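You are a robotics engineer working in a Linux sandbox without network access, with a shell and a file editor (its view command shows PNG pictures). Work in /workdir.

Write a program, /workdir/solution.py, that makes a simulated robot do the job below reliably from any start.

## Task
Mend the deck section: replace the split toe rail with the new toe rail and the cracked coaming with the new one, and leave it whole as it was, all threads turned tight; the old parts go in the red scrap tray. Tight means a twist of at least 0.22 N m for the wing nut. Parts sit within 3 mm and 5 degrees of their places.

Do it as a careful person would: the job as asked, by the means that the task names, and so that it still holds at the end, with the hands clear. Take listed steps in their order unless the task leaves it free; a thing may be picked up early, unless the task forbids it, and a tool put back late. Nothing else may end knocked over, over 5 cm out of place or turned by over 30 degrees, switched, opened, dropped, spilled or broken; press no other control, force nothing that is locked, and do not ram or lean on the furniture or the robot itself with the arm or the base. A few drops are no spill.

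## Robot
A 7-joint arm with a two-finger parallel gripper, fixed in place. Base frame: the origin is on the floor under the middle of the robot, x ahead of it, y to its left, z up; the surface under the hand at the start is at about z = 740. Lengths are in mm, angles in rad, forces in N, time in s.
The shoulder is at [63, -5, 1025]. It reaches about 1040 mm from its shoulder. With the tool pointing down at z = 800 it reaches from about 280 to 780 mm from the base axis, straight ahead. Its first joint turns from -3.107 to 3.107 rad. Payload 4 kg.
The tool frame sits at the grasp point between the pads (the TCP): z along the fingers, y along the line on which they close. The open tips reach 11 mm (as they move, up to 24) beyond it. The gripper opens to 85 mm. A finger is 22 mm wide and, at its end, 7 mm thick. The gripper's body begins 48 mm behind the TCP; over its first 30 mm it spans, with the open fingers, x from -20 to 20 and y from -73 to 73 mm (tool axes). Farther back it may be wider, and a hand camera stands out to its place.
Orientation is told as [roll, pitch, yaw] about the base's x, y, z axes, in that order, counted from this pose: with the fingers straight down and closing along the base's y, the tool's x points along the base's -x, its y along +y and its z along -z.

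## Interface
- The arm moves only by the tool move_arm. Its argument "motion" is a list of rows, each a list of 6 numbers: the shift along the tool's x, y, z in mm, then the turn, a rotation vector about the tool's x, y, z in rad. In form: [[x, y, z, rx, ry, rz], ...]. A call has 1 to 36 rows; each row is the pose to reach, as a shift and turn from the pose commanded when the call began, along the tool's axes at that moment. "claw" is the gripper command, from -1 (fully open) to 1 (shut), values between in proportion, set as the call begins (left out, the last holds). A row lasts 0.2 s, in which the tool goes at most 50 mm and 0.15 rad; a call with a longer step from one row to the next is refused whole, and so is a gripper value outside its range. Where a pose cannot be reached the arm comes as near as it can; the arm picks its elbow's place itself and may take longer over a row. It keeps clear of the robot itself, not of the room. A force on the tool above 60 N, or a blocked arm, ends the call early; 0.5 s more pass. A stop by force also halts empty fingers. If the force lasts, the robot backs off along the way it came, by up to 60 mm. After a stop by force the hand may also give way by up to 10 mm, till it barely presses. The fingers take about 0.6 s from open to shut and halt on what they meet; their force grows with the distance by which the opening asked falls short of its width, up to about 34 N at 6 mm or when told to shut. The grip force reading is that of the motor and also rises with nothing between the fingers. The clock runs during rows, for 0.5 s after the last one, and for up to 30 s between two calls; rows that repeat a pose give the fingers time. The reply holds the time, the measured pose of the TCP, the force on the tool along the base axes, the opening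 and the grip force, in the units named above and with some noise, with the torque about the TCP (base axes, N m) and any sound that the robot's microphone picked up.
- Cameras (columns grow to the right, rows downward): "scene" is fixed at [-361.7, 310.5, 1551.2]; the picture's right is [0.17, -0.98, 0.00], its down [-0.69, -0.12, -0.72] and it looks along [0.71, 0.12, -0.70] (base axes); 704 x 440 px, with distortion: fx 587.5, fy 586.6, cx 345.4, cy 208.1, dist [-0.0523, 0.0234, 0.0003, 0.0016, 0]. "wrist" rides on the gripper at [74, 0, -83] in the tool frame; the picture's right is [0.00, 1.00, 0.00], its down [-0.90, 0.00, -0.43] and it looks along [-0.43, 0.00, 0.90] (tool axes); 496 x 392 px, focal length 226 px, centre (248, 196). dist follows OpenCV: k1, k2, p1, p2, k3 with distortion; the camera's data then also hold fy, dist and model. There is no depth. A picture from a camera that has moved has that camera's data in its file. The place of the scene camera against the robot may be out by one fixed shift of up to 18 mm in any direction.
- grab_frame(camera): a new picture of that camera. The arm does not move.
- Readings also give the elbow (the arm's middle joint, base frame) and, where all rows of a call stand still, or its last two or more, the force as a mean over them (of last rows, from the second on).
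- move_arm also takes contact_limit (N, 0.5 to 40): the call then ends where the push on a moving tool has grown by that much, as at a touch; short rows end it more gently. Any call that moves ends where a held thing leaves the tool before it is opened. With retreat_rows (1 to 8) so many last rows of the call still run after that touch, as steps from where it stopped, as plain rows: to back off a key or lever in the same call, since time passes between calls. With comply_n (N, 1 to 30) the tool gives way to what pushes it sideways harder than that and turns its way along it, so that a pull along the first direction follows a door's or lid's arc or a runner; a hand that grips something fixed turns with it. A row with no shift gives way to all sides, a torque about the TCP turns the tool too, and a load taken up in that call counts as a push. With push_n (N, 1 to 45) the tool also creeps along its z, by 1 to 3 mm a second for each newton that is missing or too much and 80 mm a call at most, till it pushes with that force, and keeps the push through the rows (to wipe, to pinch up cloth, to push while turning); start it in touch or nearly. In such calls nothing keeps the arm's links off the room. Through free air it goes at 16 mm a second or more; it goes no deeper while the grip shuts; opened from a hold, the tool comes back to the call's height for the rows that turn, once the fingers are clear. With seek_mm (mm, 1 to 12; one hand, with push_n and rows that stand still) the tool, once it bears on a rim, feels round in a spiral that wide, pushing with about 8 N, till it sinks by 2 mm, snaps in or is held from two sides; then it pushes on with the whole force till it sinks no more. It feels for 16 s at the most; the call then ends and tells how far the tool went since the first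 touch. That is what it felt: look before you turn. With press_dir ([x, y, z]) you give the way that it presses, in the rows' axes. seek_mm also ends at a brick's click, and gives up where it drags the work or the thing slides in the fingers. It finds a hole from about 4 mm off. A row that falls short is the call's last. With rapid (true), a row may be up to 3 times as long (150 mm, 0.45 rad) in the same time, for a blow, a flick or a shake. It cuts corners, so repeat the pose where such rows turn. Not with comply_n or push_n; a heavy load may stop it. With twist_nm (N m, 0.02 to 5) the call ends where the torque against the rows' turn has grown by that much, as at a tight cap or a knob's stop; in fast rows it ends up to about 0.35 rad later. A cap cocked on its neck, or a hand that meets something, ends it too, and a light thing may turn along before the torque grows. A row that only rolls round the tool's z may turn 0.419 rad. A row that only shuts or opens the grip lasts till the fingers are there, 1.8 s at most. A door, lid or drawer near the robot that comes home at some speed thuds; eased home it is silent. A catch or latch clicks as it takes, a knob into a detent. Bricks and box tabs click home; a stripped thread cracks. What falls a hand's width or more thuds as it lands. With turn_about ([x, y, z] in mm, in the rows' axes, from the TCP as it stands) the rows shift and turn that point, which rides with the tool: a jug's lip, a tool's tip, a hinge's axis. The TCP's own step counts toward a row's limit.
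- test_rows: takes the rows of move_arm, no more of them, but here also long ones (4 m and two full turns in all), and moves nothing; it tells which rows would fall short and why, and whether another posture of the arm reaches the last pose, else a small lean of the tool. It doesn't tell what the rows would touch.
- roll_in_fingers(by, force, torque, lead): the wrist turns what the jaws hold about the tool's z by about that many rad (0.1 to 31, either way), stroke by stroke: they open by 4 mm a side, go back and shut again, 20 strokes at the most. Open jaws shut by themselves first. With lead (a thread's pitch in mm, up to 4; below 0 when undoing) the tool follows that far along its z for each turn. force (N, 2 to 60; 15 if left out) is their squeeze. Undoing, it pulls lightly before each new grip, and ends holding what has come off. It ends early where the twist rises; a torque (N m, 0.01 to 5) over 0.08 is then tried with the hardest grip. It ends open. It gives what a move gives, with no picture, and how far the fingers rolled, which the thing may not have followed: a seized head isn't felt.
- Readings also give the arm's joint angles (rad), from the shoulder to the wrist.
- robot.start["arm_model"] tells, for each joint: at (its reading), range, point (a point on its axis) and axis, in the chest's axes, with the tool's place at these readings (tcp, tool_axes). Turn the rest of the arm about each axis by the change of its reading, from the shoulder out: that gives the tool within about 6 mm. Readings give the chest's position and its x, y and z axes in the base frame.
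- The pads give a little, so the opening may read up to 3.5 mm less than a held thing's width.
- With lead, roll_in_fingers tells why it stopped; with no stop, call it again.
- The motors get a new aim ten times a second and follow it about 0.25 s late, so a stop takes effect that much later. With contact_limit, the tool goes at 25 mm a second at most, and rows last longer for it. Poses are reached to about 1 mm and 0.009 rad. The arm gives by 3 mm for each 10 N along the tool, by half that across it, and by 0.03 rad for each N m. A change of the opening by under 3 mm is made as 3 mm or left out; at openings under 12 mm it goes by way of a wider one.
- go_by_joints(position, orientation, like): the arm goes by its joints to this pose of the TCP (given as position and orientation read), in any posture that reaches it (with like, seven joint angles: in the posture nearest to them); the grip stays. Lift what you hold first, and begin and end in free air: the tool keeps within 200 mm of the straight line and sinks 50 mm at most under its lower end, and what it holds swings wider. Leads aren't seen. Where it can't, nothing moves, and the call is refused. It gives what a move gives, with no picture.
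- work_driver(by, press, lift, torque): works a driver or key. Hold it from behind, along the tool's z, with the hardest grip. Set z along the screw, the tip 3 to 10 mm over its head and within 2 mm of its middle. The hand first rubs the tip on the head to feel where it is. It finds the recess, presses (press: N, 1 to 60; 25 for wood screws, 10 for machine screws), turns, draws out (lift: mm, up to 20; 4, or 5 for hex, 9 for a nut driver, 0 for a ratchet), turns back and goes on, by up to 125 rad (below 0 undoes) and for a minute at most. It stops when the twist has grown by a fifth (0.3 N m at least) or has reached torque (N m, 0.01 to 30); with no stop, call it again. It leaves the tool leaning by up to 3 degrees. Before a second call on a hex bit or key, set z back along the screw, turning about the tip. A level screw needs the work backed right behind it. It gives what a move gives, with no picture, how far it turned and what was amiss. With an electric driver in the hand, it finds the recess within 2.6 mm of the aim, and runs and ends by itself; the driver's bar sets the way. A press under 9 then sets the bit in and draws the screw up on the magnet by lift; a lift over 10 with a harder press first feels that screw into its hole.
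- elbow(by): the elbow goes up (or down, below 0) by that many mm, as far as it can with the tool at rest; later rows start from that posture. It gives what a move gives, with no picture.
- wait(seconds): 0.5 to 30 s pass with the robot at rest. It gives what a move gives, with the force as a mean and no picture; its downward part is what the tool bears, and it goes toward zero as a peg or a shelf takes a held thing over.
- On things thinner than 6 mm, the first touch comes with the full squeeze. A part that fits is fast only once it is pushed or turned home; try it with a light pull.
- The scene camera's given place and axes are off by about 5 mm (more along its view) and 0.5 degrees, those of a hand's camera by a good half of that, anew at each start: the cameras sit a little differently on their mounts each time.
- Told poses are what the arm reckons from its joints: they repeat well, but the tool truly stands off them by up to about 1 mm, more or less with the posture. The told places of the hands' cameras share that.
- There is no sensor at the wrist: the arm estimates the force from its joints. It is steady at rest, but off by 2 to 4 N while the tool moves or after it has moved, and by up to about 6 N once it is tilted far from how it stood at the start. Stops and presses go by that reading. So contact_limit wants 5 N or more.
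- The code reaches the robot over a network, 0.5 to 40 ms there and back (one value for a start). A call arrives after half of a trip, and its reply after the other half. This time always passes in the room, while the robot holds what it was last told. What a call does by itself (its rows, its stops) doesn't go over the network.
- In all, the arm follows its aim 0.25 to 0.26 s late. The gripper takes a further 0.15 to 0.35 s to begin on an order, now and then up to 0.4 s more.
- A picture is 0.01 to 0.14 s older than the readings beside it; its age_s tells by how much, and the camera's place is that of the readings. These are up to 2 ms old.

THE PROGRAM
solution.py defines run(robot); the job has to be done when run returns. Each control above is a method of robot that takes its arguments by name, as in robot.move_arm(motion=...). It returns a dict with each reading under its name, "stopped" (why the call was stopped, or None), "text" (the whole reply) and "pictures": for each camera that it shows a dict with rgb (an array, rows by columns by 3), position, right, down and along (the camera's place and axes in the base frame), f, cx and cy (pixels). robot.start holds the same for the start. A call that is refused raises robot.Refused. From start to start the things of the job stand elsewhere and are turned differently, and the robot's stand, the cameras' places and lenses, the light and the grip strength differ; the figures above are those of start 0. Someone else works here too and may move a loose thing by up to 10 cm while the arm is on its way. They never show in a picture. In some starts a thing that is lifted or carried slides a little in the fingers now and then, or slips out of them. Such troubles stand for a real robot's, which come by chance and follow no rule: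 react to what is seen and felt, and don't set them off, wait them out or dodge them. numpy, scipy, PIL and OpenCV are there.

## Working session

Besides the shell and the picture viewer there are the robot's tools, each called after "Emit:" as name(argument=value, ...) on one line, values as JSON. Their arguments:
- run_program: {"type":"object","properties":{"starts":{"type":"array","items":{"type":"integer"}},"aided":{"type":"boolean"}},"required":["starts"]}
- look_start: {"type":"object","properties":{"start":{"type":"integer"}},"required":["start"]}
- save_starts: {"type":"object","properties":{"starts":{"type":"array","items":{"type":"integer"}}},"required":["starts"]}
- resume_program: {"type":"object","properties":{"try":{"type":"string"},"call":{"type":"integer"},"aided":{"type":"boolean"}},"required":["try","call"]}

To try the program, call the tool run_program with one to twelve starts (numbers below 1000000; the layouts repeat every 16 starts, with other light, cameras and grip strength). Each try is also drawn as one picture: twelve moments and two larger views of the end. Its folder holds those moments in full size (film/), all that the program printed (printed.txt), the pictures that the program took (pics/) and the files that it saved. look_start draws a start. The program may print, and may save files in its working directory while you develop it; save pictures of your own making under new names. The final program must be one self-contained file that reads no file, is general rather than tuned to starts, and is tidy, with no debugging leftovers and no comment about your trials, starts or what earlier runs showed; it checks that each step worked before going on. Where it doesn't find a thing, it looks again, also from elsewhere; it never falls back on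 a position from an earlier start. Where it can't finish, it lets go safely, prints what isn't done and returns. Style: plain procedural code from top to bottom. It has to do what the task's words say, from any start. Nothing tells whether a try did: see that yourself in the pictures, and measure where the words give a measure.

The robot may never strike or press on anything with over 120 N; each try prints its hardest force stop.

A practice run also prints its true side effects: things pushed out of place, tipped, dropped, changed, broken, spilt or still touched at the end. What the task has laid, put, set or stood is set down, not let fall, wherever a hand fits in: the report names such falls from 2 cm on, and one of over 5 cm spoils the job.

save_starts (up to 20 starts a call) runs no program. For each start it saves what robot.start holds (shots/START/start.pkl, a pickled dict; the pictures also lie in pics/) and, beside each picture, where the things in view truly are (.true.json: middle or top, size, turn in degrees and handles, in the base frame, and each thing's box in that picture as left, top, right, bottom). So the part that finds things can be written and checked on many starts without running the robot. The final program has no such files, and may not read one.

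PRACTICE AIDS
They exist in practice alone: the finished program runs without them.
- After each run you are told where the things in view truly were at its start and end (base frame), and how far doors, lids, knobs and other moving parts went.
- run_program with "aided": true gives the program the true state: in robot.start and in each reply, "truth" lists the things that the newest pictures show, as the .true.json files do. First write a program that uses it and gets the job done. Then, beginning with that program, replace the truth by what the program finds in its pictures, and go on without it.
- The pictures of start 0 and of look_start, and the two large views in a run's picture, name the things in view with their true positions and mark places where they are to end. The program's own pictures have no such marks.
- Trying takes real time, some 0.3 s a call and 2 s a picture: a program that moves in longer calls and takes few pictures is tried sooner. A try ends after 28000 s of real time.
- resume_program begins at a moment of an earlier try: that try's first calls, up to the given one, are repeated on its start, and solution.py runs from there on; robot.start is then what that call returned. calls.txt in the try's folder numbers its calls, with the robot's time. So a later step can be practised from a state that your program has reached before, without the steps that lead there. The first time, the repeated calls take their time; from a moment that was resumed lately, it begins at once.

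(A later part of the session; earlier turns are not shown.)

```bash
cd /workdir && cat dev/e_handle.py
```

```text
# ---------------------------------------------------------------- picking up and setting down

NUT_GRIP = 16.0
SWAY = 0.14
PROBES = [(0, 0), (1, 0), (-1, 0), (0, 1), (0, -1), (1, 1), (-1, -1), (1, -1), (-1, 1),
          (2, 0), (-2, 0), (3, 0), (-3, 0)]


def grasps(name, shifts=(0, 10, 20, 35, 50, -10, -20, -35, -50)):
    """The ways to grip an upright thing from above: a cost, the tool's frame in the thing's, the width."""
    _, width, height = SIZES[name]
    if name in NUTS:
        return [(20 * abs(skew), tool_frame(np.array([0, 0, NUT_GRIP, 0, 0, side + skew])), width)
                for side in (0, PI) for skew in (0, -0.3, 0.3)]
    found, rises = [], (0, 13) if height > 80 else (0,)
    for rise, side, shift, lean in itertools.product(rises, (0, PI), shifts, (0, 0.15, 0.3, 0.45, 0.6)):
        lowest = 1.5 - height / 2 + tip_reach(width) * np.cos(lean) + 11 * np.sin(lean)
        grasp = tool_frame(np.array([-shift * np.cos(side), 0, max(height / 2 - 3, lowest) + rise, 0, lean, side]))
        hole = moved(np.linalg.inv(grasp), [-HOLE_AT * np.cos(side), 0, height / 2]) - CAMERA_IN_TOOL
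        hidden = hole[0] > 0.19 * hole[2]
        found.append(((shift * height / 500) ** 2 + (shift / 30) ** 2 + 3 * hidden + rise
                      + (lean / (0.2 if height < 20 else 0.5)) ** 2, grasp, width))
    return found


def underside(nut, where):
    return moved(where, np.vstack(nut_pieces()))[:, 2].min()


def pinch(nut, point, turn, width):
    """The tool's frame in the nut's, so turned, with the fingertips at this point and just over the ground."""
    axes = axes_of([0, 0, 0, *turn])
    floor = ground(PLACES[nut][None, :3, 3], 0, [nut], False)[0]
    tip = np.r_[point[:2], floor + 1 + 11 * abs(axes[2, 0]) + (width / 2 + 20) * abs(axes[2, 1])]
    return np.linalg.inv(PLACES[nut]) @ frame(tip - tip_reach(width) * axes[:, 2], axes)


def pinches(nut):
    """Grips on a nut however it lies, good enough to lift it out of a tight place."""
    where, found = PLACES[nut], []
    for turn, lean, shift in itertools.product(np.arange(24) * PI / 12, (0, 0.15, 0.3, 0.45, 0.6, -0.15, -0.3),
                                               (0, -4, 4, -8, 8)):
        yaw = heading(where[:, 0]) + turn
        grasp = pinch(nut, where[:3, 3] - turned(yaw)[:, 0] * shift, (0, lean, yaw), 17)
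        found.append((abs(shift + 12 * lean) / 2 + 5 * abs(lean) + 3 * abs(np.sin(2 * turn)) + abs(np.sin(turn)),
                      grasp, min(41, 20 + 36 * abs(np.sin(turn)))))
    return found


def lift_needed(name, where):
    """How far the thing has to rise from there to be clear of its neighbours."""
    points = moved(where, skin(name, 14))
    return max(20, (ground(points, 12, [name]) - points[:, 2]).max() + 14)


def hand_fits(pose, name, opening, width):
    """Whether the hand can reach the pose from above, and open and shut there."""
    points = np.vstack([hand_points(opening), hand_points(width)])
    return in_reach(pose) and headroom([pose], points, 2.5, [name])[0] > 0.5


def plan_grasp(name, grips, targets):
    """The best of these grips that suits both where the thing is and one of the targets.

    Returns the tool's frame in the thing's, the width gripped, the opening to come with and the target.
    """
    options, lift = [], lift_needed(name, PLACES[name])
    drops = [lift_needed(name, target) for target in targets]
    for cost, grasp, width in grips:
        here = pose_at(PLACES[name] @ grasp)
        spares = list(itertools.takewhile(lambda spare: in_reach(raised(here, lift))
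                                          and hand_fits(here, name, width + 1.6 * spare - 5, width), (9, 16, 24)))
        for rank, target in enumerate(targets if spares else []):
            there = pose_at(target @ grasp)
            if in_reach(raised(there, drops[rank])):
                turn = abs(there[5] - here[5]) + 0.5 * (abs(wrist_twist(here)) + abs(wrist_twist(there)))
                options += [(cost + 0.5 * turn + 0.05 * rank + 40 / spare, len(options), spare,
                             (grasp, width, width + spare, target), there) for spare in spares]
    for *_, plan, there in sorted(options)[:2500]:
        if hand_fits(there, name, plan[2], plan[1]):
            return plan
    return None


def both_ways(targets):
    return [nudged(target, [0, 0, 0, 0, 0, flip]) for target in targets for flip in (0, PI)]


def lower(depth, limit, step=2.0):
    """Goes down until the hand feels a push; returns how far short of the depth it ended."""
    goal = raised(S['aim'], -depth)
    go(goal, step=step, contact_limit=limit)
    return S['now'][2] - goal[2]


def top_over(name, pose):
    """How far the hand has to be drawn back from this pose for its fingertips to pass over the thing."""
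    way = backed(pose, 1)[:3] - pose[:3]
    near = moved(PLACES[name], skin(name)) - pose[:3]
    near = near[np.linalg.norm(near[:, :2], axis=1) < 70]
    return (near @ way).max(initial=-20) + 26


def check_from_above(name):
    """Takes a last look at the thing from just over it, and follows a small shift."""
    planned, before = PLACES[name], S['match']
    quality = recognise(snap(), name)
    shift, turn = (PLACES[name] - planned)[:3, 3], wrap(heading(PLACES[name][:, 0]) - heading(planned[:, 0]))
    if quality < before - 0.12 and np.linalg.norm(shift) < 12 and (quality or name in S['doubted']):
        PLACES[name] = planned
    elif not quality or np.linalg.norm(shift) > 6 or abs(turn) > (0.4 if name in NUTS else 0.1):
        S['doubted'].add(name)
        raise Trouble('the %s is not where it seemed to be' % name)
    elif name in NUTS:
        PLACES[name] = frame(planned[:3, 3] + shift * [1, 1, 0], turned(turn) @ planned[:3, :3])
    S['doubted'].discard(name)


def straddling(name, pose):
    """Poses that get the jaws round a thing that all but fills them: one finger goes down first and shoves it on."""
    def ways(side):
        tip = frame([0, -side * FULL_OPENING / 2, tip_reach(FULL_OPENING)])
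        return [pose_at(nudged(tool_frame(pose) @ tip, [0, side * across, -high, -side * roll, 0, 0])
                        @ np.linalg.inv(tip))
                for across, high, roll in ((-6, 28, 0.2), (-6, 7, 0.2), (3, 7, 0.2), (8, 7, 0), (11, 0, 0))]

    return max(ways(1), ways(-1), key=lambda poses: headroom(poses, hand_points(FULL_OPENING), 4, [name]).min())


def grip(name, grasp, width, opening):
    """Comes down round the thing and shuts the fingers on it."""
    set_opening(opening)
    pose = pose_at(PLACES[name] @ grasp)
    clear = top_over(name, pose) + 14
    travel(backed(pose, clear), 8)
    check_from_above(name)
    pose = pose_at(PLACES[name] @ grasp)
    go(backed(pose, clear - 6))
    if lies_flat(name):
        *way, pose = straddling(name, pose)
        go(*way[:1])
        come = send(path(*way, pose, step=3, swing=0.03), contact_limit=15)
        PLACES[name] = tool_frame(pose) @ np.linalg.inv(grasp)
    else:
        come = go(pose, step=5, contact_limit=12)
    if not come and np.linalg.norm((S['now'] - pose)[:3]) > 2.5:
        S['fallen'] |= {name} & set(BARS)
        raise Trouble('the fingers struck something at the %s' % name)
    set_opening(0)
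    if not (6 < S['width'] < width + 4 if name in NUTS else abs(S['width'] - width + 0.5) < 2.5):
        S['fallen'] |= {name} & set(BARS)
        raise Trouble('the fingers did not close on the %s' % name)
    offset = np.linalg.inv(tool_frame(pose)) @ tool_frame(S['now'])
    S['rested'][name] = PLACES[name]
    S.update(held=name, opening=opening, grasp=grasp @ frame(offset[:3, 3] * [1, 0, 1]), sway=SWAY)


def pick_up(name, plan):
    """Grips and lifts the thing as planned, and returns the target of the plan."""
    grip(name, *plan[:3])
    go(raised(S['aim'], lift_needed(name, PLACES[name])), step=15)
    if name in BARS and not check_in_hand():
        raise Trouble('the %s tipped in the fingers' % name)
    return plan[3]


def check_in_hand():
    """Looks how the held bar sits between the fingers, where it may have slid; tells whether it hangs level."""
    name = S['held']
    view, before, fits = snap(), PLACES[name], []
    for angle, shift in itertools.product((0, 0.15, -0.15, 0.35, -0.35, 0.6, -0.6, 0.9, -0.9), (0, -12, 12)):
        PLACES[name] = nudged(tool_frame(S['now']) @ pivoted(angle), [shift, 0, 0, 0, 0, 0])
        quality = fit([view], [name], [6, 1, 2, 0, 0.03, 0.01], reaches=(16, 10, 6, 3, 2))
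        slide = np.linalg.inv(before) @ PLACES[name]
        tip = Rotation.from_matrix(slide[:3, :3]).as_rotvec()[1]
        fits.append((quality - 0.3 * (abs(tip) > 0.13), tip, slide[0, 3], slide[2, 3]))
        if fits[-1][0] > 0.7:
            break
    _, tip, slid, sunk = max(fits + [(0.61, 0, 0, 0)])
    PLACES[name] = before
    if abs(tip) > 0.13:
        S['sway'] = abs(tip) + SWAY
        return False
    PLACES[name] = nudged(before, [slid, 0, sunk * (abs(sunk) > 7), 0, tip * (abs(tip) > 0.06), 0])
    S.update(grasp=np.linalg.inv(PLACES[name]) @ tool_frame(S['now']), sway=SWAY)
    return True


def carry_to(target):
    """Brings the held thing over the target, clear of all that stands there; tells whether it hangs level."""
    name = S['held']
    height = lift_needed(name, target)
    dip = SIZES[name][0] / 2 * np.sin(S['sway'] - SWAY / 2)
    travel(drawn_in(raised(pose_at(target @ S['grasp']), height + dip)))
    level = name in NUTS or check_in_hand()
    if level:
        go(raised(pose_at(target @ S['grasp']), height))
    return level


def let_go():
    """Opens the fingers and draws them clear of what they held."""
    name, S['held'] = S['held'], None
    set_opening(S['opening'])
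    go(backed(S['aim'], max(10, top_over(name, S['aim']) + 12)))


def set_down(target):
    """Puts the held thing down at the target and lets go once it stands."""
    name = S['held']
    carry_to(target)
    for _ in range(2):
        short = lower(S['now'][2] - pose_at(target @ S['grasp'])[2] + 8, 8, step=3)
        if short < 13:
            break
    if short > (26 if name in NUTS else 16):
        go(raised(S['aim'], 15))
        raise Trouble('something is in the way under the %s' % name)
    let_go()
    PLACES[name] = S['rested'][name] = target


def roomy(name, spot):
    """Whether the thing, standing at this spot, is clear of all else and easy to grip."""
    plain = sorted(grasps(name, [0]), key=lambda option: option[0])[:6 if name in NUTS else 2]
    poses = [pose for pose in (pose_at(spot @ grasp) for _, grasp, _ in plain) if in_reach(raised(pose, 70))]
    width = SIZES[name][1]
    return (2 * len(poses) >= len(plain)
            and ground(moved(spot, skin(name, 20)), 18 if name in NUTS else 10, [name]).max() <= TABLE
            and all(hand_fits(pose, name, width + 28, width) for pose in poses))


def free_spots(name, near, count, kept=None, apart=1, turn=0.0):
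    """Places on the bare table where the thing can wait, the nearest to this point first."""
    deck, margin = PLACES[DECK], 18 if name in NUTS else 10
    height = TABLE + SIZES[name][2] / 2 - deck[2, 3]
    places = moved(deck, lattice(np.arange(-500, 501, 10 * apart), np.arange(-200, 301, 6 * apart), [height]))
    axes = deck[:3, :3] @ turned(turn)
    feet = places[:, None] + footprint(name, 20) @ axes.T
    taken = np.uint8(ground(map_points(TABLE), margin - 4, [name]) > TABLE)
    free = (on_map(S['bare'], feet).min(1) > margin) & ~on_map(taken, feet).any(1)
    if kept is not None:
        free &= (np.abs(moved(np.linalg.inv(kept), places))[:, :2] > [200, 60]).any(1)
    edge = on_map(S['table edge'], feet).min(1)
    cost = np.linalg.norm(places - near, axis=1) + 2 * np.maximum(0, (90 if name in NUTS else 45) - edge)
    for part in {NEW_RAIL, NEW_COAMING} - {name}:
        if PLACES[part][2, 3] < TABLE + SIZES[part][2]:
            cost += 200 * (np.abs(moved(np.linalg.inv(PLACES[part]), feet))[..., :2] < [180, 100]).all(-1).any(1)
    spots = (frame(places[index], axes) for index in sorted(np.flatnonzero(free), key=cost.__getitem__))
    return list(itertools.islice((spot for spot in spots if roomy(name, spot)), count))


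def park(near, kept=None):
    """Sets what the hand holds down on a free spot of the table, or failing that where it came from."""
    name = S['held']
    options = [(abs(pose_at(spot @ S['grasp'])[5] - S['aim'][5]) + 0.1 * (rank // 2), rank, spot)
               for rank, spot in enumerate(both_ways(free_spots(name, near, 30, kept)))]
    for _, _, spot in sorted(options):
        pose = pose_at(spot @ S['grasp'])
        if in_reach(raised(pose, 50)) and hand_fits(pose, name, S['opening'], S['width']):
            return set_down(spot)
    if name not in S['rested']:
        raise Trouble('there is no free spot for the %s' % name)
    set_down(S['rested'][name])


def handy(nut, target):
    """Whether a nut that is let go like this comes to lie where it is easy to take up again."""
    if -0.95 < target[2, 2] < 0.8:
        yaws = [heading(-target[:, 2])]
    else:
        yaws = heading(target[:, 0]) + np.array([0, PI]) + PI / 2 * (target[2, 2] < 0)
    return any(in_reach(raised(pose, 50)) and abs(wrist_twist(pose)) < 2
               and headroom([pose], hand_points(60), 10, [nut])[0] > 0
               for pose in (hand(np.r_[target[:2, 3], TABLE + 26], yaw) for yaw in yaws))


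def shift_nut(nut):
    """Moves a nut that has fallen awkwardly to the open table, and if it can, tips it toward its foot there."""
    where = PLACES[nut]
    spots = free_spots(nut, where[:3, 3], 30, apart=4)

    def resting(axes):
        tilted = [frame(spot[:3, 3], turned(yaw) @ axes) for spot in spots for yaw in np.arange(12) * PI / 6]
        return [frame((TABLE + 1.5 - underside(nut, target)) * UP) @ target
                for target in tilted if handy(nut, target)]

    plan, roll = None, np.arctan2(where[2, 1], where[2, 2])
    if not upright(where) and abs(where[2, 0]) < 0.25:
        by_wing_tips = [(3 * lean, pinch(nut, moved(where, [0, 0, 7 - 18 * lean]),
                                         (0, -lean, heading(where[:, 0]) + turn), 41), 41)
                        for turn in (-PI / 2, PI / 2) for lean in (0, 0.15, 0.3)]
        rolls = [np.copysign(0.55, roll)] if abs(roll) < 2.6 else [2.4, -2.4]
        plan = plan_grasp(nut, by_wing_tips, [target for end in rolls for target in resting(spin([end, 0, 0]))])
    plan = plan or plan_grasp(nut, pinches(nut), resting(where[:3, :3])[:40])
    if plan is None:
        return rake(nut)
    target = pick_up(nut, plan)
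    carry_to(target)
    go(pose_at(target @ S['grasp']), step=3, contact_limit=8)
    let_go()
    del S['rested'][nut]


def tipping_spots(name):
    """Frames in which a bar that lies on its side is tipped so far that it settles on its foot when let go."""
    _, width, height = SIZES[name]
    spots = both_ways([spot for turn in np.arange(6) * PI / 6
                       for spot in free_spots(name, PLACES[name][:3, 3], 10, apart=5, turn=turn)])
    roll = np.arctan2(width, height) + 0.2
    rise = (width * np.sin(roll) + height * np.cos(roll) - height) / 2 + 5
    return [nudged(spot, [0, 0, rise, side * roll, 0, 0]) for spot in spots for side in (-1, 1)]


def edge_out(where):
    """The frame that a bar lying flat like this has as a standing one, with its top turned to the table's edge."""
    return nudged(where, [0, 0, 0, np.copysign(PI / 2, where[:, 1] @ PLACES[DECK][:, 1]), 0, 0])


def arm_gets_to(pose):
    """Asks the arm whether it can come down to this rolled pose without meeting its own body."""
    over = raised(pose, 200)
    poses = [(S['aim'] + over * [1, 1, 1, 0, 1, 1]) / 2, over * [1, 1, 1, 0, 1, 1], over, pose]
    return len(poses) not in (S['robot'].test_rows(motion=rows_for(poses))['would fall short'] or [])


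def jutting_spots(name, jut=21.0):
    """Frames in which a flat bar juts out over the table's near edge, where the hand can take it by its faces."""
    deck, (_, width, height) = PLACES[DECK], SIZES[name]
    xs, ys = np.arange(-400, 401, 20), np.arange(-400, -100)
    bare = on_map(S['bare'], moved(deck, lattice(xs, ys, [0]))).reshape(len(xs), -1) > 0
    slope, offset = np.polyfit(xs, ys[bare.argmax(1)], 1)
    edge, spots = nudged(deck, [0, offset, TABLE + height / 2 - deck[2, 3], 0, 0, slope]), []
    for along in sorted(range(-800, 801, 20), key=abs):
        spot = nudged(edge, [along, width / 2 - jut, 0, 0, 0, 0])
        poses = [pose_at(edge_out(spot) @ tool_frame(np.array([0, 0, width / 2 + 10, 0, 0, side])))
                 for side in (0, PI)]
        if (on_map(S['bare'], moved(spot, lattice(np.arange(-100, 101, 20), [0, width / 2], [0]))).min() > 10
                and ground(moved(spot, footprint(name, 10)), 8, [name]).max() <= TABLE
                and any(in_reach(pose) and in_reach(backed(pose, 60)) and arm_gets_to(pose) for pose in poses)):
            spots.append(spot)
    return both_ways(spots)


def stand_up(name):
    """Tips a bar that lies on its side onto its foot, or lays it out to be taken by its top; tells if it could."""
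    grips = [option for option in grasps(name, (0, 20, -20)) if option[0] < 5]
    if lies_flat(name):
        plan = plan_grasp(name, grips, jutting_spots(name))
    else:
        plan = plan_grasp(name, [(cost, frame(14 * UP) @ grasp, width) for cost, grasp, width in grips],
                          tipping_spots(name))
    if plan:
        target = pick_up(name, plan)
        S['opening'] = SIZES[name][1] + 5
        set_down(target)
        if lies_flat(name):
            lay(name, False)
            PLACES[name] = S['rested'][name] = edge_out(target)
        else:
            S['fallen'].add(name)
    return bool(plan)


def supported(name, where):
    """Whether the thing would lie safely there, on the table or on something higher."""
    floor = ground(PLACES[name][None, :3, 3], 0, [name], False)[0]
    return (np.abs(ground(moved(where, lattice([-10, 10], [-8, 8], [0])), 0, [name]) - floor).max() < 2
            and (floor > TABLE or on_map(S['bare'], moved(where, footprint(name, 14))).min() > 8))


def liftable(name, where):
    """Whether the bar could lie there, and be lifted from there by about its middle."""
    if where[2, 3] - SIZES[name][2] / 2 < TABLE + 2:
        return supported(name, where) and roomy(name, where)
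    return supported(name, where) and any(hand_fits(pose_at(where @ grasp), name, width + 18, width)
                                          for cost, grasp, width in grasps(name, (0, 35, -35)) if cost < 12)


def drag(name):
    """Slides a bar to where it can be lifted, by whatever part of it the fingers get at."""
    where, points = PLACES[name], footprint(name, 6)
    floor = where[2, 3] - SIZES[name][2] / 2
    grips = [(grasp, width, width + spare) for _, grasp, width in
             sorted(grasps(name, range(-150, 151, 25)), key=lambda option: option[0]) for spare in (24, 12)
             if hand_fits(pose_at(where @ grasp), name, width + spare, width)][:40:4]
    moves = lattice(np.arange(-180, 181, 30), np.arange(-120, 121, 15), [0], [0], [0], np.arange(-3, 4) * 0.2)
    for move in sorted(moves, key=lambda move: np.linalg.norm(move * [1, 1, 0, 0, 0, 250]))[1:] if grips else []:
        goal = nudged(where, move)
        if ground(moved(goal, points), 2, [name]).max() < floor + 4 and liftable(name, goal):
            for grasp, width, opening in grips:
                poses = path(pose_at(goal @ grasp), start=pose_at(where @ grasp), step=12, swing=0.05)
                swept = np.array([moved(tool_frame(pose) @ np.linalg.inv(grasp), points) for pose in poses])
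                if (ground(swept, -1, [name]).max() < floor + 4
                        and all(hand_fits(pose, name, opening, width) for pose in poses)):
                    grip(name, grasp, width, opening)
                    go(raised(pose_at(goal @ S['grasp']), 1), step=8, contact_limit=15)
                    let_go()
                    del S['rested'][name]
                    return
    rake(name)


def rake(name):
    """Presses the shut fingertips on a low thing that they cannot get round, and wipes it into the open."""
    where = PLACES[name]
    points = moved(where, np.vstack(nut_pieces())[::3] if name in NUTS else skin(name, 14))
    floor, top = ground(where[None, :3, 3], 0, [name], False)[0], points[:, 2].max()
    spots = moved(where, lattice([0, 40, -40, 80, -80, 120, -120], [0, 7, -7], [SIZES[name][2] / 2]))
    if name in NUTS:
        spots = [np.r_[spot[:2], top] for spot in moved(where, lattice([0], [0, 7, -7], [0]))]
    presses = [hand(spot + (11 * abs(lean) - 3) * UP - tip_reach(0) * axes_of([0, 0, 0, 0, lean, yaw])[:, 2], yaw, lean)
               for spot in spots for lean in (0, 0.2, -0.2)
               for yaw in heading(PLACES[DECK][:, 0]) + np.arange(8) * PI / 4]
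    presses = [pose for pose in presses if top < floor + 45 and hand_fits(pose, name, 0, 0)][:40]

    def in_the_open(shift):
        goal = frame(np.r_[where[:2, 3], floor + SIZES[name][2] / 2] + shift, turned(heading(where[:, 0])))
        if name in NUTS:
            return abs(ground(points + shift, 16, [name]) - floor).max() < 1 and supported(name, goal)
        return supported(name, goal) and any(hand_fits(pose_at(goal @ grasp), name, width + 26, width)
                                             for _, grasp, width in grasps(name, (0, 120, -120))[::5])

    for shift in sorted(lattice(*[np.arange(-120, 121, 10)] * 2, [0]), key=np.linalg.norm)[9:] if presses else []:
        if ((ground(points + np.linspace(0, 1, 12)[:, None, None] * shift, -1, [name])
             <= ground(points, 3, [name]).clip(floor + 1)).all() and in_the_open(shift)):
            for pose in presses:
                if all(hand_fits(pose + np.r_[share * shift, 0, 0, 0], name, 0, 0) for share in (0.3, 0.6, 1)):
                    return wipe(name, pose, shift)
    raise Trouble('the fingers cannot get at the %s' % name)


def wipe(name, pose, shift):
    set_opening(0)
    travel(raised(pose, 15), 8)
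    lower(25, 6)
    go(S['aim'] + np.r_[shift, 0, 0, 0], step=5, push_n=10, press_dir=list(-axes_of(pose)[2]))
    S['aim'] = S['now'].copy()
    go(raised(S['aim'], 30))
    set_opening(TURNING_GAP)
    PLACES[name] = frame(shift) @ PLACES[name]
    S['fallen'] |= {name} & set(BARS)
    S['rested'].pop(name, None)


def tray_spots(name):
    """Places in the tray for the part as it lies; one that lies flat is tilted up toward the rim."""
    spots = []
    for across in (36, -36, 46, -46, 20, -20, 0, 60, -60):
        tilt = 0.25 * np.sign(across) * lies_flat(name)
        spot = nudged(nudged(PLACES[TRAY], [across, 0, 0, 0, -tilt, 0]), [0, 0, 0, 0, 0, PI / 2])
        feet = moved(spot, footprint(name, 5))
        rise = (ground(feet, 6, [name]) - feet[:, 2]).max()
        if feet[:, 2].min() + rise < TABLE + TRAY_FLOOR + 18:
            spots.append(frame(rise * UP) @ spot)
    return both_ways(sorted(spots[:2], key=lambda spot: np.linalg.norm(spot[:2, 3] - PLACES[DECK][:2, 3]))
                     + spots[2:])


def sink_onto(target, drop, limit, size):
    """Tries spots round the target until the held thing, at this height over it, sinks onto the studs."""
    name = S['held']
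    for shift in PROBES:
        pose = pose_at(nudged(target, np.r_[size * shift[0], size * shift[1], 0, 0, 0, 0]) @ S['grasp'])
        go(raised(pose, drop + 5))
        lower(16, limit, step=1.5)
        if PLACES[name][2, 3] - target[2, 3] < drop - 3:
            return True
        go(raised(S['aim'], 8))
    return False


def onto_studs(target):
    """Lowers the held bar over both its studs, down to its seat, and lets go."""
    name = S['held']
    over = stud_top(name) - (target[2, 3] - SIZES[name][2] / 2)

    def height():
        return PLACES[name][2, 3] - target[2, 3]

    for _ in range(2):
        if not carry_to(target):
            raise Trouble('the %s tipped in the fingers' % name)
        if sink_onto(target, over, 14, 3.5):
            for _ in range(2):
                if height() > 4:
                    lower(height() + 8, 14, step=5)
            if height() < 8:
                let_go()
                PLACES[name] = target
                return
            go(raised(S['aim'], over + 20 - height()), step=20)
    raise Trouble('the %s does not go over its studs' % name)


# ---------------------------------------------------------------- the wing nuts

PITCH = 1.25
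TIGHT = 0.6
TURNING_GAP = 50.0


def stroke_ends(nut, height, yaw):
    """The two hand poses, half a turn apart, between which this nut is worked: the lesser yaw first."""
    pose = hand(seat(nut)[:3, 3] + (NUT_GRIP + height) * UP, yaw)
    if wrist_twist(pose) > 0:
        pose[5] -= PI
    return pose, pose + np.r_[0, 0, 0, 0, 0, PI]


def turn_to(pose, swing=0.4, **options):
    return send(path(pose, swing=swing), **options)


def grip_nut(nut):
    set_opening(0)
    if not 12.5 < S['width'] < 19:
        raise Trouble('the fingers did not close on the %s' % nut)


def comes_loose():
    """Pulls lightly at the gripped nut, and tells whether it follows."""
    pose, before = S['aim'].copy(), S['now'][2]
    pose[2] = before
    go(raised(pose, 3.2))
    if S['now'][2] - before > 1.0:
        return True
    go(pose)
    return False


def align_deck(nut, touches):
    """Sets the deck's frame by where the jaws, which centre themselves on a nut, have felt its stud."""
    across = np.array([axes_of(pose)[:2, 1] for pose in touches])
    along = (across * np.array(touches)[:, :2]).sum(1)
    S['felt'][nut] = np.linalg.lstsq(across, along, rcond=None)[0]
    pair = [other for other in S['felt'] if SEATS[other][1] == SEATS[nut][1]]
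    deck, felt = PLACES[DECK].copy(), np.array([S['felt'][other] for other in pair])
    if len(pair) == 2:
        deck[:3, :3] = turned(heading((felt[0] - felt[1]) * SEATS[pair[0]][0]))
    deck[:2, 3] += (felt - moved(deck, [SEATS[other] for other in pair])[:, :2]).mean(0)
    if np.abs(deck - PLACES[DECK]).max() < 4:
        PLACES[DECK] = deck


def lifted_off(nut):
    """Lifts the gripped nut off its stud if it is free of the thread, and tells whether it was."""
    if PLACES[nut][2, 3] - seat(nut)[2, 3] < THREAD - 1.5 or not comes_loose():
        return False
    S.update(held=nut, opening=44.0, sway=SWAY, grasp=tool_frame(np.array([0, 0, NUT_GRIP, 0, 0, 0])))
    S['screwed'].discard(nut)
    S['rested'].pop(nut, None)
    go(raised(S['aim'], 20), step=10)
    return True


def unscrew(nut):
    """Undoes the nut by half turns, and lifts it off its stud."""
    yaw, touches = heading(PLACES[nut][:, 0]), []
    risen = PLACES[nut][2, 3] - seat(nut)[2, 3]
    set_opening(TURNING_GAP)
    travel(raised(stroke_ends(nut, risen, yaw)[0], 30), 8)
    if lower(30, 12, step=5) > 3:
        raise Trouble('the fingers struck something at the %s' % nut)
    for stroke in range(26):
        grip_nut(nut)
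        if stroke == 0 and lifted_off(nut):
            return
        start = stroke_ends(nut, risen, yaw)[0]
        risen = min(risen + PITCH / 2, THREAD)
        end = stroke_ends(nut, risen, yaw)[1]
        if stroke in (1, 2):
            touches.append(S['now'])
            turn_to((start + end) / 2)
            touches.append(S['now'])
        if not turn_to(end):
            raise Trouble('the %s does not turn' % nut)
        PLACES[nut] = frame(seat(nut)[:3, 3] + risen * UP, turned(yaw))
        if stroke == 2:
            align_deck(nut, touches + [S['now']])
        if lifted_off(nut):
            return
        set_opening(TURNING_GAP)
        turn_to(stroke_ends(nut, risen, yaw)[0])
    raise Trouble('the %s does not come off' % nut)


def start_thread(nut, target):
    """Sets the held nut on its stud and gives it a half turn; it then has to hold against a pull."""
    for _ in range(2):
        carry_to(target)
        if S['width'] > 12.5 and sink_onto(target, STUD_SPARE, 8, 1.5):
            turn_to(S['aim'] - np.r_[0, 0, PITCH / 2, 0, 0, PI])
            if not comes_loose():
                S['held'] = None
                S['screwed'].add(nut)
                return
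            go(raised(S['aim'], 25), step=10)
    raise Trouble('the %s does not take the thread' % nut)


def tighten(nut):
    """Runs the nut, which the hand is at, down by half turns until it is tight."""
    yaw, height = heading(PLACES[DECK][:, 0]), THREAD - PITCH / 2
    for _ in range(22):
        set_opening(TURNING_GAP)
        turn_to(stroke_ends(nut, height, yaw)[1])
        grip_nut(nut)
        height = max(height - PITCH / 2, 0)
        end = stroke_ends(nut, height, yaw)[0]
        while not turn_to(end, swing=0.1 if height < 1.5 else 0.3, twist_nm=TIGHT):
            further = S['aim'] - np.r_[0, 0, 0, 0, 0, 0.45]
            if not turn_to(further, swing=0.07, twist_nm=TIGHT - 0.1):
                PLACES[nut] = frame(seat(nut)[:3, 3] + height * UP, turned(S['aim'][5]))
                set_opening(TURNING_GAP)
                go(raised(S['aim'], 35))
                if height > 2.5:
                    raise Trouble('the %s binds before it is down' % nut)
                return
    raise Trouble('the %s does not get tight' % nut)
```

```bash
cd /workdir && cat dev/f_job.py dev/d_find.py
```

```text
# ---------------------------------------------------------------- the job

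def on_stud(nut):
    return np.abs(PLACES[nut] - seat(nut))[:3, 3].max() < THREAD + 2 and upright(PLACES[nut])


def on_table(name):
    return moved(PLACES[name], skin(name))[:, 2].max() < TABLE + SIZES[name][2] + 8


def in_tray(name):
    points = moved(np.linalg.inv(PLACES[TRAY]) @ PLACES[name], skin(name))
    return (np.abs(points[:, :2]) < SIZES[TRAY][:2] / 2 + 8).all() and points[:, 2].min() < 0


def seated(name):
    ends = lattice([-HOLE_AT, HOLE_AT], [0], [0])
    return np.abs(moved(PLACES[name], ends) - moved(facing(seat(name), PLACES[name]), ends)).max() < 4.5


def fetch(name, targets, second_best=()):
    """Finds the thing and picks it up for one of the targets, first moving it to where that can be done."""
    for _ in range(6):
        if name not in S['screwed']:
            locate(name)
        if name in NUTS and on_stud(name):
            unscrew(name)
            return targets[0]
        grips = grasps(name) if name in BARS or upright(PLACES[name]) else []
        if on_side(name) and name not in (OLD_RAIL, OLD_COAMING):
            if stand_up(name):
                continue
        else:
            plan = plan_grasp(name, grips, targets) or plan_grasp(name, grips, second_best)
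            if plan:
                return pick_up(name, plan)
        if name in NUTS:
            shift_nut(name)
            continue
        plan = plan_grasp(name, grips, both_ways(free_spots(name, PLACES[DECK][:3, 3], 6)))
        if plan:
            set_down(pick_up(name, plan))
        else:
            drag(name)
    raise Trouble('the %s does not come to lie where it can be gripped' % name)


def take_off_nut(nut):
    if nut not in S['screwed']:
        locate(nut)
    if not on_table(nut):
        strip = TRACK if nut in NUTS[:2] else CAP
        kept = free_spots(strip, seat(strip)[:3, 3], 1)
        fetch(nut, both_ways(free_spots(nut, seat(nut)[:3, 3], 4, *kept)))
        park(seat(nut)[:3, 3], *kept)
        locate(nut)
    if not on_table(nut):
        raise Trouble('the %s is not on the table' % nut)


def take_off_strip(name):
    locate(name)
    if not on_table(name):
        set_down(fetch(name, both_ways(free_spots(name, seat(name)[:3, 3], 4))))
        locate(name)
    if not on_table(name):
        raise Trouble('the %s is not on the table' % name)


def scrap(name):
    if name in S['fallen']:
        locate(name)
    locate(TRAY)
    locate(name)
    if not in_tray(name) or (name not in S['rested'] and not on_side(name)
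                             and plan_grasp(name, grasps(name), tray_spots(name))):
        target = fetch(name, tray_spots(name))
        within = np.linalg.inv(PLACES[TRAY]) @ target
        carry_to(target)
        if not (lies_flat(name) or recognise(S['view'], TRAY) or found_at(TRAY, PLACES[TRAY])):
            raise Trouble('the %s is not where it was' % TRAY)
        set_down(PLACES[TRAY] @ within)
        if lies_flat(name):
            S['fallen'].add(name)
        locate(name)
    if not in_tray(name):
        raise Trouble('the %s is not in the tray' % name)


def fit_bar(name):
    targets = both_ways([seat(name)])
    onto_studs(fetch(name, targets[:1], targets[1:]) if name in (TRACK, CAP) else fetch(name, targets))
    locate(name)
    if not seated(name):
        raise Trouble('the %s is not on its seat' % name)


def fit_nut_on(nut):
    targets = both_ways([seat(nut)])
    fetch(nut, targets)
    start_thread(nut, max(targets, key=lambda target: pose_at(target @ S['grasp'])[5]))
    tighten(nut)


def steps():
    """The steps of the job in their order, each with the thing it deals with and the words for it."""
    for old, new, strip, nuts in ((OLD_RAIL, NEW_RAIL, TRACK, NUTS[:2]), (OLD_COAMING, NEW_COAMING, CAP, NUTS[2:])):
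        yield from [(take_off_nut, nut, 'take off the %s') for nut in nuts]
        yield take_off_strip, strip, 'take off the %s'
        yield scrap, old, 'put the %s in the tray'
        yield fit_bar, new, 'fit the %s'
        yield fit_bar, strip, 'put the %s back'
        yield from [(fit_nut_on, nut, 'screw the %s on tight') for nut in nuts]
    yield from [(scrap, old, 'see that the %s is in the tray') for old in (OLD_RAIL, OLD_COAMING)]


def back_off():
    """Frees the hand after a step went wrong; what it still holds is set down first."""
    if S['held']:
        park(S['aim'][:3])
    set_opening(max(TURNING_GAP, S['width'] + 10))
    go(drawn_in(backed(S['aim'], 50)))


def give_up():
    """Lowers what the hand may still hold until it stands, lets go of it and draws back."""
    if S['held']:
        lower(S['aim'][2] - TABLE, 8, step=5)
        let_go()
    back_off()


def attempt(action, *things, tries=6):
    """Runs the action, backing off and starting it anew after each trouble; tells whether it came through."""
    for count in range(tries):
        try:
            if count:
                back_off()
            action(*things)
            return True
        except (Trouble, S['robot'].Refused) as trouble:
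            print('Trouble: %s.' % trouble)
    return False


def begin(robot):
    start = robot.start
    PLACES.clear()
    SIZES.update({name: np.array(shape, float) for name, shape in SHAPES.items()})
    S.clear()
    S.update(robot=robot, held=None, screwed=set(NUTS), fallen=set(), doubted=set(), rested={}, felt={},
             mount=np.zeros(6), clutter=np.full(MAP_SHAPE, TABLE), table=np.zeros(MAP_SHAPE, np.uint8),
             aim=pose_of(np.array(start['position'], float), axes_of([0, 0, 0, *start['orientation']])))
    take_readings(start)


def run(robot):
    begin(robot)
    left = list(steps())
    if attempt(survey, tries=2):
        while left and attempt(*left[0][:2]):
            del left[0]
    if left:
        attempt(give_up, tries=1)
    attempt(travel, high_pose(0.6, 0.3), tries=2)
    for _, name, words in left:
        print('Not done: %s.' % (words % name))
    if not left:
        print('The deck section is mended.')


# ---------------------------------------------------------------- getting about

def pivoted(angle):
    """The held thing's frame in the tool's frame, had it tipped this far between the pads."""
    pads = frame([0, 0, 10])
    return pads @ frame(np.zeros(3), spin([0, angle, 0])) @ np.linalg.inv(pads) @ np.linalg.inv(S['grasp'])


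def riding_points():
    """The hand and what it holds, with room for that to tip, as points in the tool frame."""
    points = [hand_points(S['width'])]
    if S['held']:
        points += [moved(pivoted(angle), skin(S['held'], 16)) for angle in (-S['sway'], S['sway'])]
    return np.vstack(points)


def cleared(poses, margin):
    """The poses, raised over what lies under them and drawn into the arm's reach."""
    poses, points = np.array(poses), riding_points()
    for _ in range(3):
        poses[:, 2] += np.maximum(0, margin - headroom(poses, points, margin, [S['held']]))
        if all(overreach(pose) <= 0 and not cramped(pose) for pose in poses):
            break
        poses = np.array([drawn_in(pose) for pose in poses])
    return poses


def travel(goal, margin=12.0):
    """Goes to the pose through free air, over whatever is in the way and no higher than that needs."""
    if abs(S['joints'][2]) > 0.6:
        take_readings(S['robot'].elbow(by=300))
    start, best = S['aim'], None
    stride = 1 if S['held'] else 2
    inward = np.r_[SHOULDER[:2] - (start + goal)[:2] / 2, 0, 0, 0, 0]
    for pull, share in itertools.product((0, 90), (0.5, 0, 1)):
        via = (start + goal) / 2 + pull * inward / np.linalg.norm(inward)
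        via[5] = start[5] + share * (goal[5] - start[5])
        poses = cleared([start] + path(via, goal, step=23, swing=0.14 / stride), margin)
        heights = np.minimum(np.maximum.accumulate(poses[:, 2]), np.maximum.accumulate(poses[::-1, 2])[::-1])
        poses[:, 2] = maximum_filter1d(heights, 2 * stride + 1)
        cost = len(poses) + heights.max() / 8
        if best is None or cost < best[0]:
            best = cost, [drawn_in(pose) for pose in [*poses[:-1:stride], poses[-1]]]
        if heights.max() < max(start[2], goal[2], TABLE + 200) + 30:
            break
    if not go(*best[1], goal, step=30 if S['held'] else 48):
        raise Trouble('the arm was stopped on its way: ' + S['stopped'])
    S['aim'] = S['aim'] + 0.3 * (S['now'] - S['aim'])


def look_from(pose):
    travel(cleared([pose], 25)[0], 20)
    return snap()


def high_pose(azimuth, lean):
    return hand(SHOULDER + [470 * np.cos(azimuth), 470 * np.sin(azimuth), 95], azimuth - PI, lean)


def pose_over(place, yaw, distance, lean=0.4):
    """A pose from which the camera sees the place at this distance, a little over the picture's middle."""
    axes = axes_of([0, 0, 0, 0, lean, yaw])
    return pose_of(place - axes @ (CAMERA_IN_TOOL + distance * np.array([-0.3, 0, 0.954])), axes)


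def straighten_arm():
    """Brings the arm to its plain posture, elbow up and the last joint in the middle of its range."""
    for azimuth in (np.clip(heading(S['now'][:3] - SHOULDER), -0.1, 1.3), 0.9, 0.5, 0.1):
        pose = high_pose(azimuth, 0.3)
        try:
            reply = S['robot'].go_by_joints(position=list(pose[:3]), orientation=[0, pose[4], wrap(pose[5])],
                                            like=[azimuth, 0.2, 0, 1.3, 0, 1.3, 0])
        except S['robot'].Refused:
            continue
        S['aim'] = pose
        take_readings(reply)
        return
    go(high_pose(0.6, 0.3))


# ---------------------------------------------------------------- finding things

LEVEL = np.array([15, 15, 0, 0, 0, 0.1])
DECK_PARTS = [OLD_RAIL, TRACK, OLD_COAMING, CAP]


def lying_places(views, name):
    """Where the thing may lie, by its colour."""
    if name in NUTS:
        return brass_spots(views, name)
    height = SIZES[name][2]
    return [place @ frame(-height / 2 * UP)
            for place in likely_places(views, name, TABLE + height, SIZES[name][1])]


def match(view, name):
    """Fits the thing to the view, and tells from 0 to 1 how well it fits."""
    if name in NUTS:
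        return fit_nut(view, name)
    rise = np.abs(PLACES[name][2, :3]).clip(0, 1)
    return fit([view], [name], np.r_[15 * np.sqrt(1 - rise ** 2), 0.1 * rise]) * has_colour(view, name)


def recognise(view, name):
    """How well the view shows the thing near its last known place, which is then put right; else 0."""
    last = PLACES[name]
    quality = match(view, name)
    if quality > 0.54:
        rested = S['rested'].get(name)
        if name in NUTS and rested is not None and np.linalg.norm(rested[:3, 3] - PLACES[name][:3, 3]) < 2.5:
            PLACES[name][:3, 3] = rested[:3, 3]
        return quality
    for place in lying_places([view], name)[:4]:
        if np.linalg.norm(place[:2, 3] - last[:2, 3]) < (40 if name in NUTS else 150):
            PLACES[name] = facing(place, last)
            quality = match(view, name)
            if quality > (0.54 if name in NUTS else 0.65):
                return quality
    PLACES[name] = last
    return 0


def look_at(name, afresh=False):
    """Takes a picture from where the most of the thing's place shows; afresh, from another side than now."""
    where, options = PLACES[name], []
    distance = 170 if name in NUTS else 340 if name == TRAY else 290 + SIZES[name][2] / 2
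    points = moved(where, skin(name, 14) * [1.1, 1.5, 1.02])
    view = dict(S['view'], open=past_fingers(S['view']['open'].shape, S['width']))
    for turn, lean in itertools.product(np.arange(4) * PI / 2, (0.4, 0.15, 0.7)):
        pose = cleared([pose_over(where[:3, 3], heading(where[:, 0]) + turn, distance, lean)], 25)[0]
        view['camera'] = tool_frame(pose) @ S['eye']
        far = np.linalg.norm(view['camera'][:3, 3] - where[:3, 3]) / distance
        swing = abs(pose[5] - S['aim'][5])
        cost = (far + abs(lean - 0.4) + 0.08 * swing + 0.06 * abs(wrist_twist(pose)) + 9 * (afresh and swing < 0.8)
                - 4 * in_sight(view, points, [name]).mean() + 9 * (abs(wrist_twist(pose)) > 2.5))
        options.append((cost, len(options), pose))
    return look_from(min(options)[2])


def views_of(place, distance, sides):
    place = np.r_[place[:2], TABLE + 30]
    return [look_from(pose_over(place, heading(place - SHOULDER) - PI + yaw, distance, lean)) for yaw, lean in sides]


def found_tumbled(name):
    """Looks from all sides at the place of a bar that has fallen, and tells whether it lies round there."""
    set_opening(FULL_OPENING)
    views, last = [], PLACES[name]
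    for yaws in ((-2.3, -0.8, 0.8, 2.3), (1.55, 0, -1.55)):
        near = PLACES[name][:3, 3]
        views += views_of(near, 350, [(yaw, -0.15) for yaw in yaws])
        quality = fit_tumbled(views, name, near)
        PLACES[name] = facing(PLACES[name], last)
        if quality > 0.88:
            break
    S['match'] = min(quality, 1)
    return quality > 0.65


def found_at(name, place):
    """Looks closely at this place, from two sides if in doubt, and tells whether the thing is there."""
    PLACES[name] = place
    if name in BARS and name in S['fallen']:
        return found_tumbled(name)
    S['match'] = first = recognise(look_at(name), name)
    if first > 0.62 or (name in NUTS and not first):
        return first > 0
    S['match'] = recognise(look_at(name, afresh=True), name)
    return S['match'] > 0.56 or (name in BARS and first > 0)


def search(name, views, last, tried):
    """Goes through the places where these views may show the thing, until it is found."""
    PLACES.pop(name, None)
    places = lying_places(views, name)
    if name in NUTS:
        order = [rank + np.linalg.norm(place[:2, 3] - last[:2, 3]) / 40 for rank, place in enumerate(places)]
        places = [places[index] for index in np.argsort(order)]
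    for place in [place for place in places if all(np.abs(place - other).max() > 12 for other in tried)][:5]:
        tried.append(place)
        if found_at(name, place if last is None else facing(place, last)):
            return True
    PLACES.pop(name, None)
    return False


def sweeps():
    """Gives ever more views of the table from high up."""
    views = []
    for lean, azimuths in ((0.3, (1.4, 0.65, -0.1)), (0.65, (-0.7, 0.1, 0.9, 1.7)), (0.1, (1.9, 1.0, 0.3, -0.6))):
        views = views + [look_from(high_pose(azimuth, lean)) for azimuth in azimuths]
        outline_table(views)
        yield views


def search_views(last):
    """Gives views round the last known place, then of the whole table, then close ones all round the deck."""
    if last is not None:
        yield views_of(last[:3, 3], 320, ((-PI / 2, 0.2), (0, 0.7), (PI / 2, 0.2)))
    yield from sweeps()
    for place in moved(PLACES[DECK], lattice([0, -260, 260], [0, 170, -130], [0])):
        yield views_of(place, 260, ((-0.8, 0.25), (0.8, 0.25)))


def locate(name):
    """Finds the thing anew, where it was last known or elsewhere."""
    if S['in view'] == name:
        return
    last, tried = PLACES.get(name), []
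    guesses = [] if last is None else [last]
    if name in S['fallen']:
        rested = S['rested'].pop(name, last)
        if name in NUTS:
            guesses = [facing(guess, last) for guess in (seat(name) @ frame(THREAD * UP), rested)
                       if guess is not last and np.linalg.norm(guess[:2, 3] - last[:2, 3]) < 25]
    if not (any(found_at(name, guess) for guess in guesses)
            or any(search(name, views, last, tried) for views in search_views(last))):
        PLACES.update({} if last is None else {name: last})
        S['fallen'].add(name)
        raise Trouble('the %s was not found' % name)
    S['fallen'].discard(name)
    S['in view'] = name


def set_deck(where):
    PLACES[DECK] = where
    PLACES.update({name: seat(name) for name in DECK_PARTS + NUTS})


def find_deck(views):
    """Finds the deck by its yellow cap, and from close views of it also how the camera truly sits."""
    for place in likely_places(views, CAP, TABLE + 138, SIZES[CAP][1]):
        fits = []
        for flip in (0, PI):
            set_deck(nudged(place, [0, 0, -SIZES[CAP][2] / 2, 0, 0, flip]) @ frame(-np.array(SEATS[CAP])))
            fits.append((fit(views, [DECK] + DECK_PARTS, LEVEL, reaches=(8, 6, 4, 3)), flip, PLACES[DECK]))
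        set_deck(max(fits)[2])
        close = [look_from(pose_at(PLACES[DECK] @ tool_frame(np.array(pose))))
                 for pose in ([60, -57, 180, 0, 0, PI], [0, 0, 240, 0, 0, -PI / 2],
                              [0, -57, 220, 0, 0.35, -PI / 2], [-60, -57, 180, 0, 0, 0])]
        for depth in (0, -8, 8):
            S['mount'] = np.r_[0, 0, depth, 0, 0, 0.0]
            set_deck(max(fits)[2])
            if fit(close, [DECK] + DECK_PARTS, LEVEL, np.r_[3, 3, 7, [0.006] * 3], (10, 8, 6, 4, 3, 2, 2)) > 0.7:
                set_deck(PLACES[DECK])
                return close
    S['mount'] = np.zeros(6)
    PLACES.clear()
    return []


def survey():
    """Finds the deck, the tray and the new parts, and maps the rest of the table."""
    straighten_arm()
    for views in sweeps():
        for name in (TRAY, NEW_RAIL, NEW_COAMING):
            for place in lying_places(views, name)[:1]:
                PLACES[name] = place
        close = find_deck(views)
        if close:
            break
    else:
        raise Trouble('the deck was not found')
    map_table(views + close)
    for name in (TRAY, NEW_RAIL, NEW_COAMING):
        locate(name)
        close.append(S['view'])
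    map_table(views + close)
```

```bash
cd /workdir && cat dev/harness.py | head -120; cat dev/build.py; ls runs/042_start56; tail -8 runs/042_start56/calls.txt; python dev/lg.py 042_start56 | tail -20
```

```text
import pickle, time, traceback, functools, os
np.set_printoptions(precision=1, suppress=True, linewidth=220)
DEV = dict(calls=0, truth={}, depth=0, t=0, views=[])
def log(*a):
    if 'f' not in DEV: DEV['f'] = open('log.txt', 'w')
    print(f"{DEV['calls']:4d} {DEV['t']:6.0f} " + ' ' * DEV['depth'], *a, file=DEV['f'], flush=True)
class Spy:
    def __init__(self, robot): self.r = robot; self.start = robot.start; self.Refused = robot.Refused
    def __getattr__(self, k):
        def call(**kw):
            DEV['calls'] += 1
            r = getattr(self.r, k)(**kw); DEV['t'] = r.get('t', DEV['t']); DEV['reply'] = r
            if 'truth' in r: DEV['truth'] = r['truth']
            DEV.setdefault('arm', []).append((DEV['calls'], k, r.get('t'), r.get('position'), r.get('orientation'), r.get('joint angles'), r.get('elbow'), r.get('force'), r.get('gripper_width')))
            if k == 'grab_frame': DEV['pic'] = r['pictures']['wrist']
            if k == 'test_rows': return r
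            extra = [l for l in r['text'].split('\n') if any(w in l for w in ('sound', 'short', 'thud', 'crack', 'click'))]
            if r['stopped'] and 'as much' not in r['stopped'] or extra: log('!', k, (r['stopped'] or '')[:70], r['position'], 'w', r['gripper_width'], [e[:110] for e in extra])
            return r
        return call
def truth_error(name):
    if name not in PLACES: return 'gone'
    key = 'wing nut' if name in NUTS else 'red scrap tray' if name == TRAY else name
    ts = [t for t in DEV['truth'] if t['name'] == key and 'centre' in t]
    F = PLACES[name]
    own = np.linalg.inv(PLACES[DECK]) @ F if DECK in PLACES else F
    s = f"at {own[:3,3]} yaw {np.degrees(heading(own[:,0])):.0f} up {F[2,2]:.2f}"
    if not ts: return s
    t = min(ts, key=lambda t: np.linalg.norm(F[:3,3] - t['centre']))
    return s + f" err {F[:3,:3].T @ (F[:3,3] - t['centre'])} {np.degrees(wrap(heading(F[:,0]) - np.radians(t['yaw']), PI)):.1f} tilt {t['tilt']}"
def traced(fn, show=None, enter=False):
    f = globals()[fn]
    @functools.wraps(f)
    def g(*a, **k):
        names = [x for x in a if isinstance(x, str)] + [x[0] for x in a if isinstance(x, list) and x and isinstance(x[0], str)] or [S.get('held')]
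        if enter: log('>', fn, names[0])
        DEV['depth'] += enter; t0 = time.process_time()
        try: r = f(*a, **k)
        finally: DEV['depth'] -= enter
        if show: log(fn, names[0], show(r, names[0]), f'[{time.process_time() - t0:.1f}s]' if time.process_time() - t0 > 3 else '')
        return r
    globals()[fn] = g
_make_view = make_view
def make_view(picture, opening):
    DEV['views'].append(dict(call=DEV['calls'], pic=picture, width=opening, truth=DEV['truth'], places=dict(PLACES), sizes=dict(SIZES), mount=S['mount'], tint=S.get('table tint'), held=S.get('held')))
    return _make_view(picture, opening)
_fit = fit
for fn in ('fit', 'fit_nut'): traced(fn, lambda r, n: f"q {r:.2f} {truth_error(n)}")
_cih = check_in_hand
def check_in_hand():
    global fit
    Q = []; keep, fit = fit, lambda *a, **k: Q.append(_fit(*a, **k)) or Q[-1]
    try: r = _cih()
    finally: fit = keep
    log('in hand', S['held'], r, f"n {len(Q)} q {max(Q):.2f} {truth_error(S['held'])}"); return r
_fit_tumbled = fit_tumbled
def fit_tumbled(views, name, near):
    global fit
    t0 = time.process_time(); keep, fit = fit, _fit
    try: r = _fit_tumbled(views, name, near)
    finally: fit = keep
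    log('NOTE tumbled', name, len(views), f"Q {r:.2f} side {on_side(name)} {truth_error(name)} {time.process_time() - t0:.0f}s"); return r
traced('plan_grasp', lambda r, n: r and f"shift {r[0][:3,3]} lean {pose_at(PLACES[n] @ r[0])[4]:.2f} open {r[2]} twist {wrist_twist(pose_at(PLACES[n] @ r[0])):.1f} {wrist_twist(pose_at(r[3] @ r[0])):.1f} endlean {pose_at(r[3] @ r[0])[4]:.2f}")
traced('lower', lambda r, n: f"short {r:.1f} w {S['width']} {'touch' if S['stopped'] else ''} " + (truth_error(n) if n else ''))
traced('align_deck', lambda r, n: f"{S['felt'][n]} {PLACES[DECK][:2,3]} {np.degrees(heading(PLACES[DECK][:,0])):.2f}")
traced('tighten', lambda r, n: truth_error(n))
traced('free_spots', lambda r, n: f"{len(r)} {r and (np.linalg.inv(PLACES[DECK]) @ r[0])[:2,3]}")
traced('find_deck', lambda r, n: f"{S['mount'][:3]} {np.degrees(S['mount'][3:])} {truth_error(CAP)}")
_send = send
def send(poses, *a, **k):
    r = _send(poses, *a, **k)
    if S['stopped'] == 'out of reach': log('NOTE fell short', poses[-1], S['now'], np.array(S['joints']), DEV['reply']['force'])
    return r
_sink = sink_onto
def sink_onto(*a):
    c = DEV['calls']; r = _sink(*a)
    if DEV['calls'] - c > 2: log('NOTE probes', (DEV['calls'] - c + 1) // 3, r, S['held'])
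    return r
for fn in TRACE: traced(fn, enter=True)
_do_step = attempt
def attempt(step, *names, **k):
    if k: return _do_step(step, *names, **k)
    name = names[0]
    DEV['step'] = DEV.get('step', -1) + 1
    if DEV['step'] < DEV.get('skip', 0): return True
    if DEV['step'] >= STOP_AT: raise SystemExit
    pickle.dump((DEV['calls'], {**{k: v for k, v in S.items() if k not in ('robot',)}, 'sizes': dict(SIZES)}, dict(PLACES)), open(f"step{DEV['step']:02d}.pkl", 'wb'))
    log('=== STEP', DEV['step'], step.__name__, name)
    return _do_step(step, name)
_print = print
def print(*a, **k):
    if 'file' not in k: log('SAID', *a, S.get('width'))
    _print(*a, **k)
_run, _begin = run, begin
def run(robot):
    global survey, begin
    if RESUME:
        DEV['calls'], s, p = pickle.load(open(f'/workdir/runs/{RESUME[0]}/step{RESUME[1]:02d}.pkl', 'rb')); DEV['skip'] = RESUME[1]
        def begin(r): _begin(r); aim, now = S['aim'], S['now']; S.update(s); PLACES.update(p); SIZES.update(s.get('sizes', {}))
        def survey(): pass
    try: _run(Spy(robot))
    except SystemExit: pass
    except Exception: log(traceback.format_exc()); print('CRASH', traceback.format_exc()[-100:])
    finally:
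        pickle.dump(DEV.get('arm'), open('arm.pkl', 'wb'))
        if KEEP: pickle.dump(DEV['views'], open('views.pkl', 'wb'))
"""build.py [final] [resume=RUN:STEP] [stop=N] [extra=file]"""
import sys, glob, pickle
o = dict(a.split('=') if '=' in a else (a, 1) for a in sys.argv[1:])
src = ''.join(open(f).read() for f in sorted(glob.glob('/workdir/dev/[a-h]_*.py')))
if 'final' not in o:
    r = o.get('resume'); r = r and (r.split(':')[0], int(r.split(':')[1]))
    if r: print('call', pickle.load(open(f'/workdir/runs/{r[0]}/step{r[1]:02d}.pkl', 'rb'))[0])
    src += f"\nRESUME = {r!r}\nSTOP_AT = {o.get('stop', 99)}\nKEEP = True\nTRACE = ['pick_up', 'onto_studs', 'start_thread', 'set_down', 'back_off', 'search', 'shift_nut', 'drag', 'stand_up', 'wipe', 'unscrew']\n" + open('/workdir/dev/harness.py').read()
    if 'extra' in o: src += open(o['extra']).read()
open('/workdir/solution.py', 'w').write(src)
compile(src, 'solution.py', 'exec')
arm.pkl
calls.txt
film
film.png
log.txt
pics
printed.txt
solution.py
step13.pkl
views.pkl
693 1211.8 s grab_frame
694 1215.2 s move_arm
695 1215.9 s move_arm
696 1216.0 s grab_frame
697 1219.1 s move_arm
698 1219.8 s move_arm
699 1219.8 s grab_frame
700 1222.3 s test_rows
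## 042_start56  85.2
s13  699 1220 NOTE tumbled new coaming 4 Q 1.03 side True at [-352.4 99.5 -9. ] yaw -112 up 1.00 err [-0.6 -0.2 0. ] 0.1 tilt 90 2s
s13 TypeError: 'in <string>' requires string as left operand, not int
s13  700 1220 SAID CRASH ^^^^^^^^^^^^^^^^^^^^^^^^^^^^^^^^^
s13 TypeError: 'in <string>' requires string as left operand, not int
tight: [] steps 13
```

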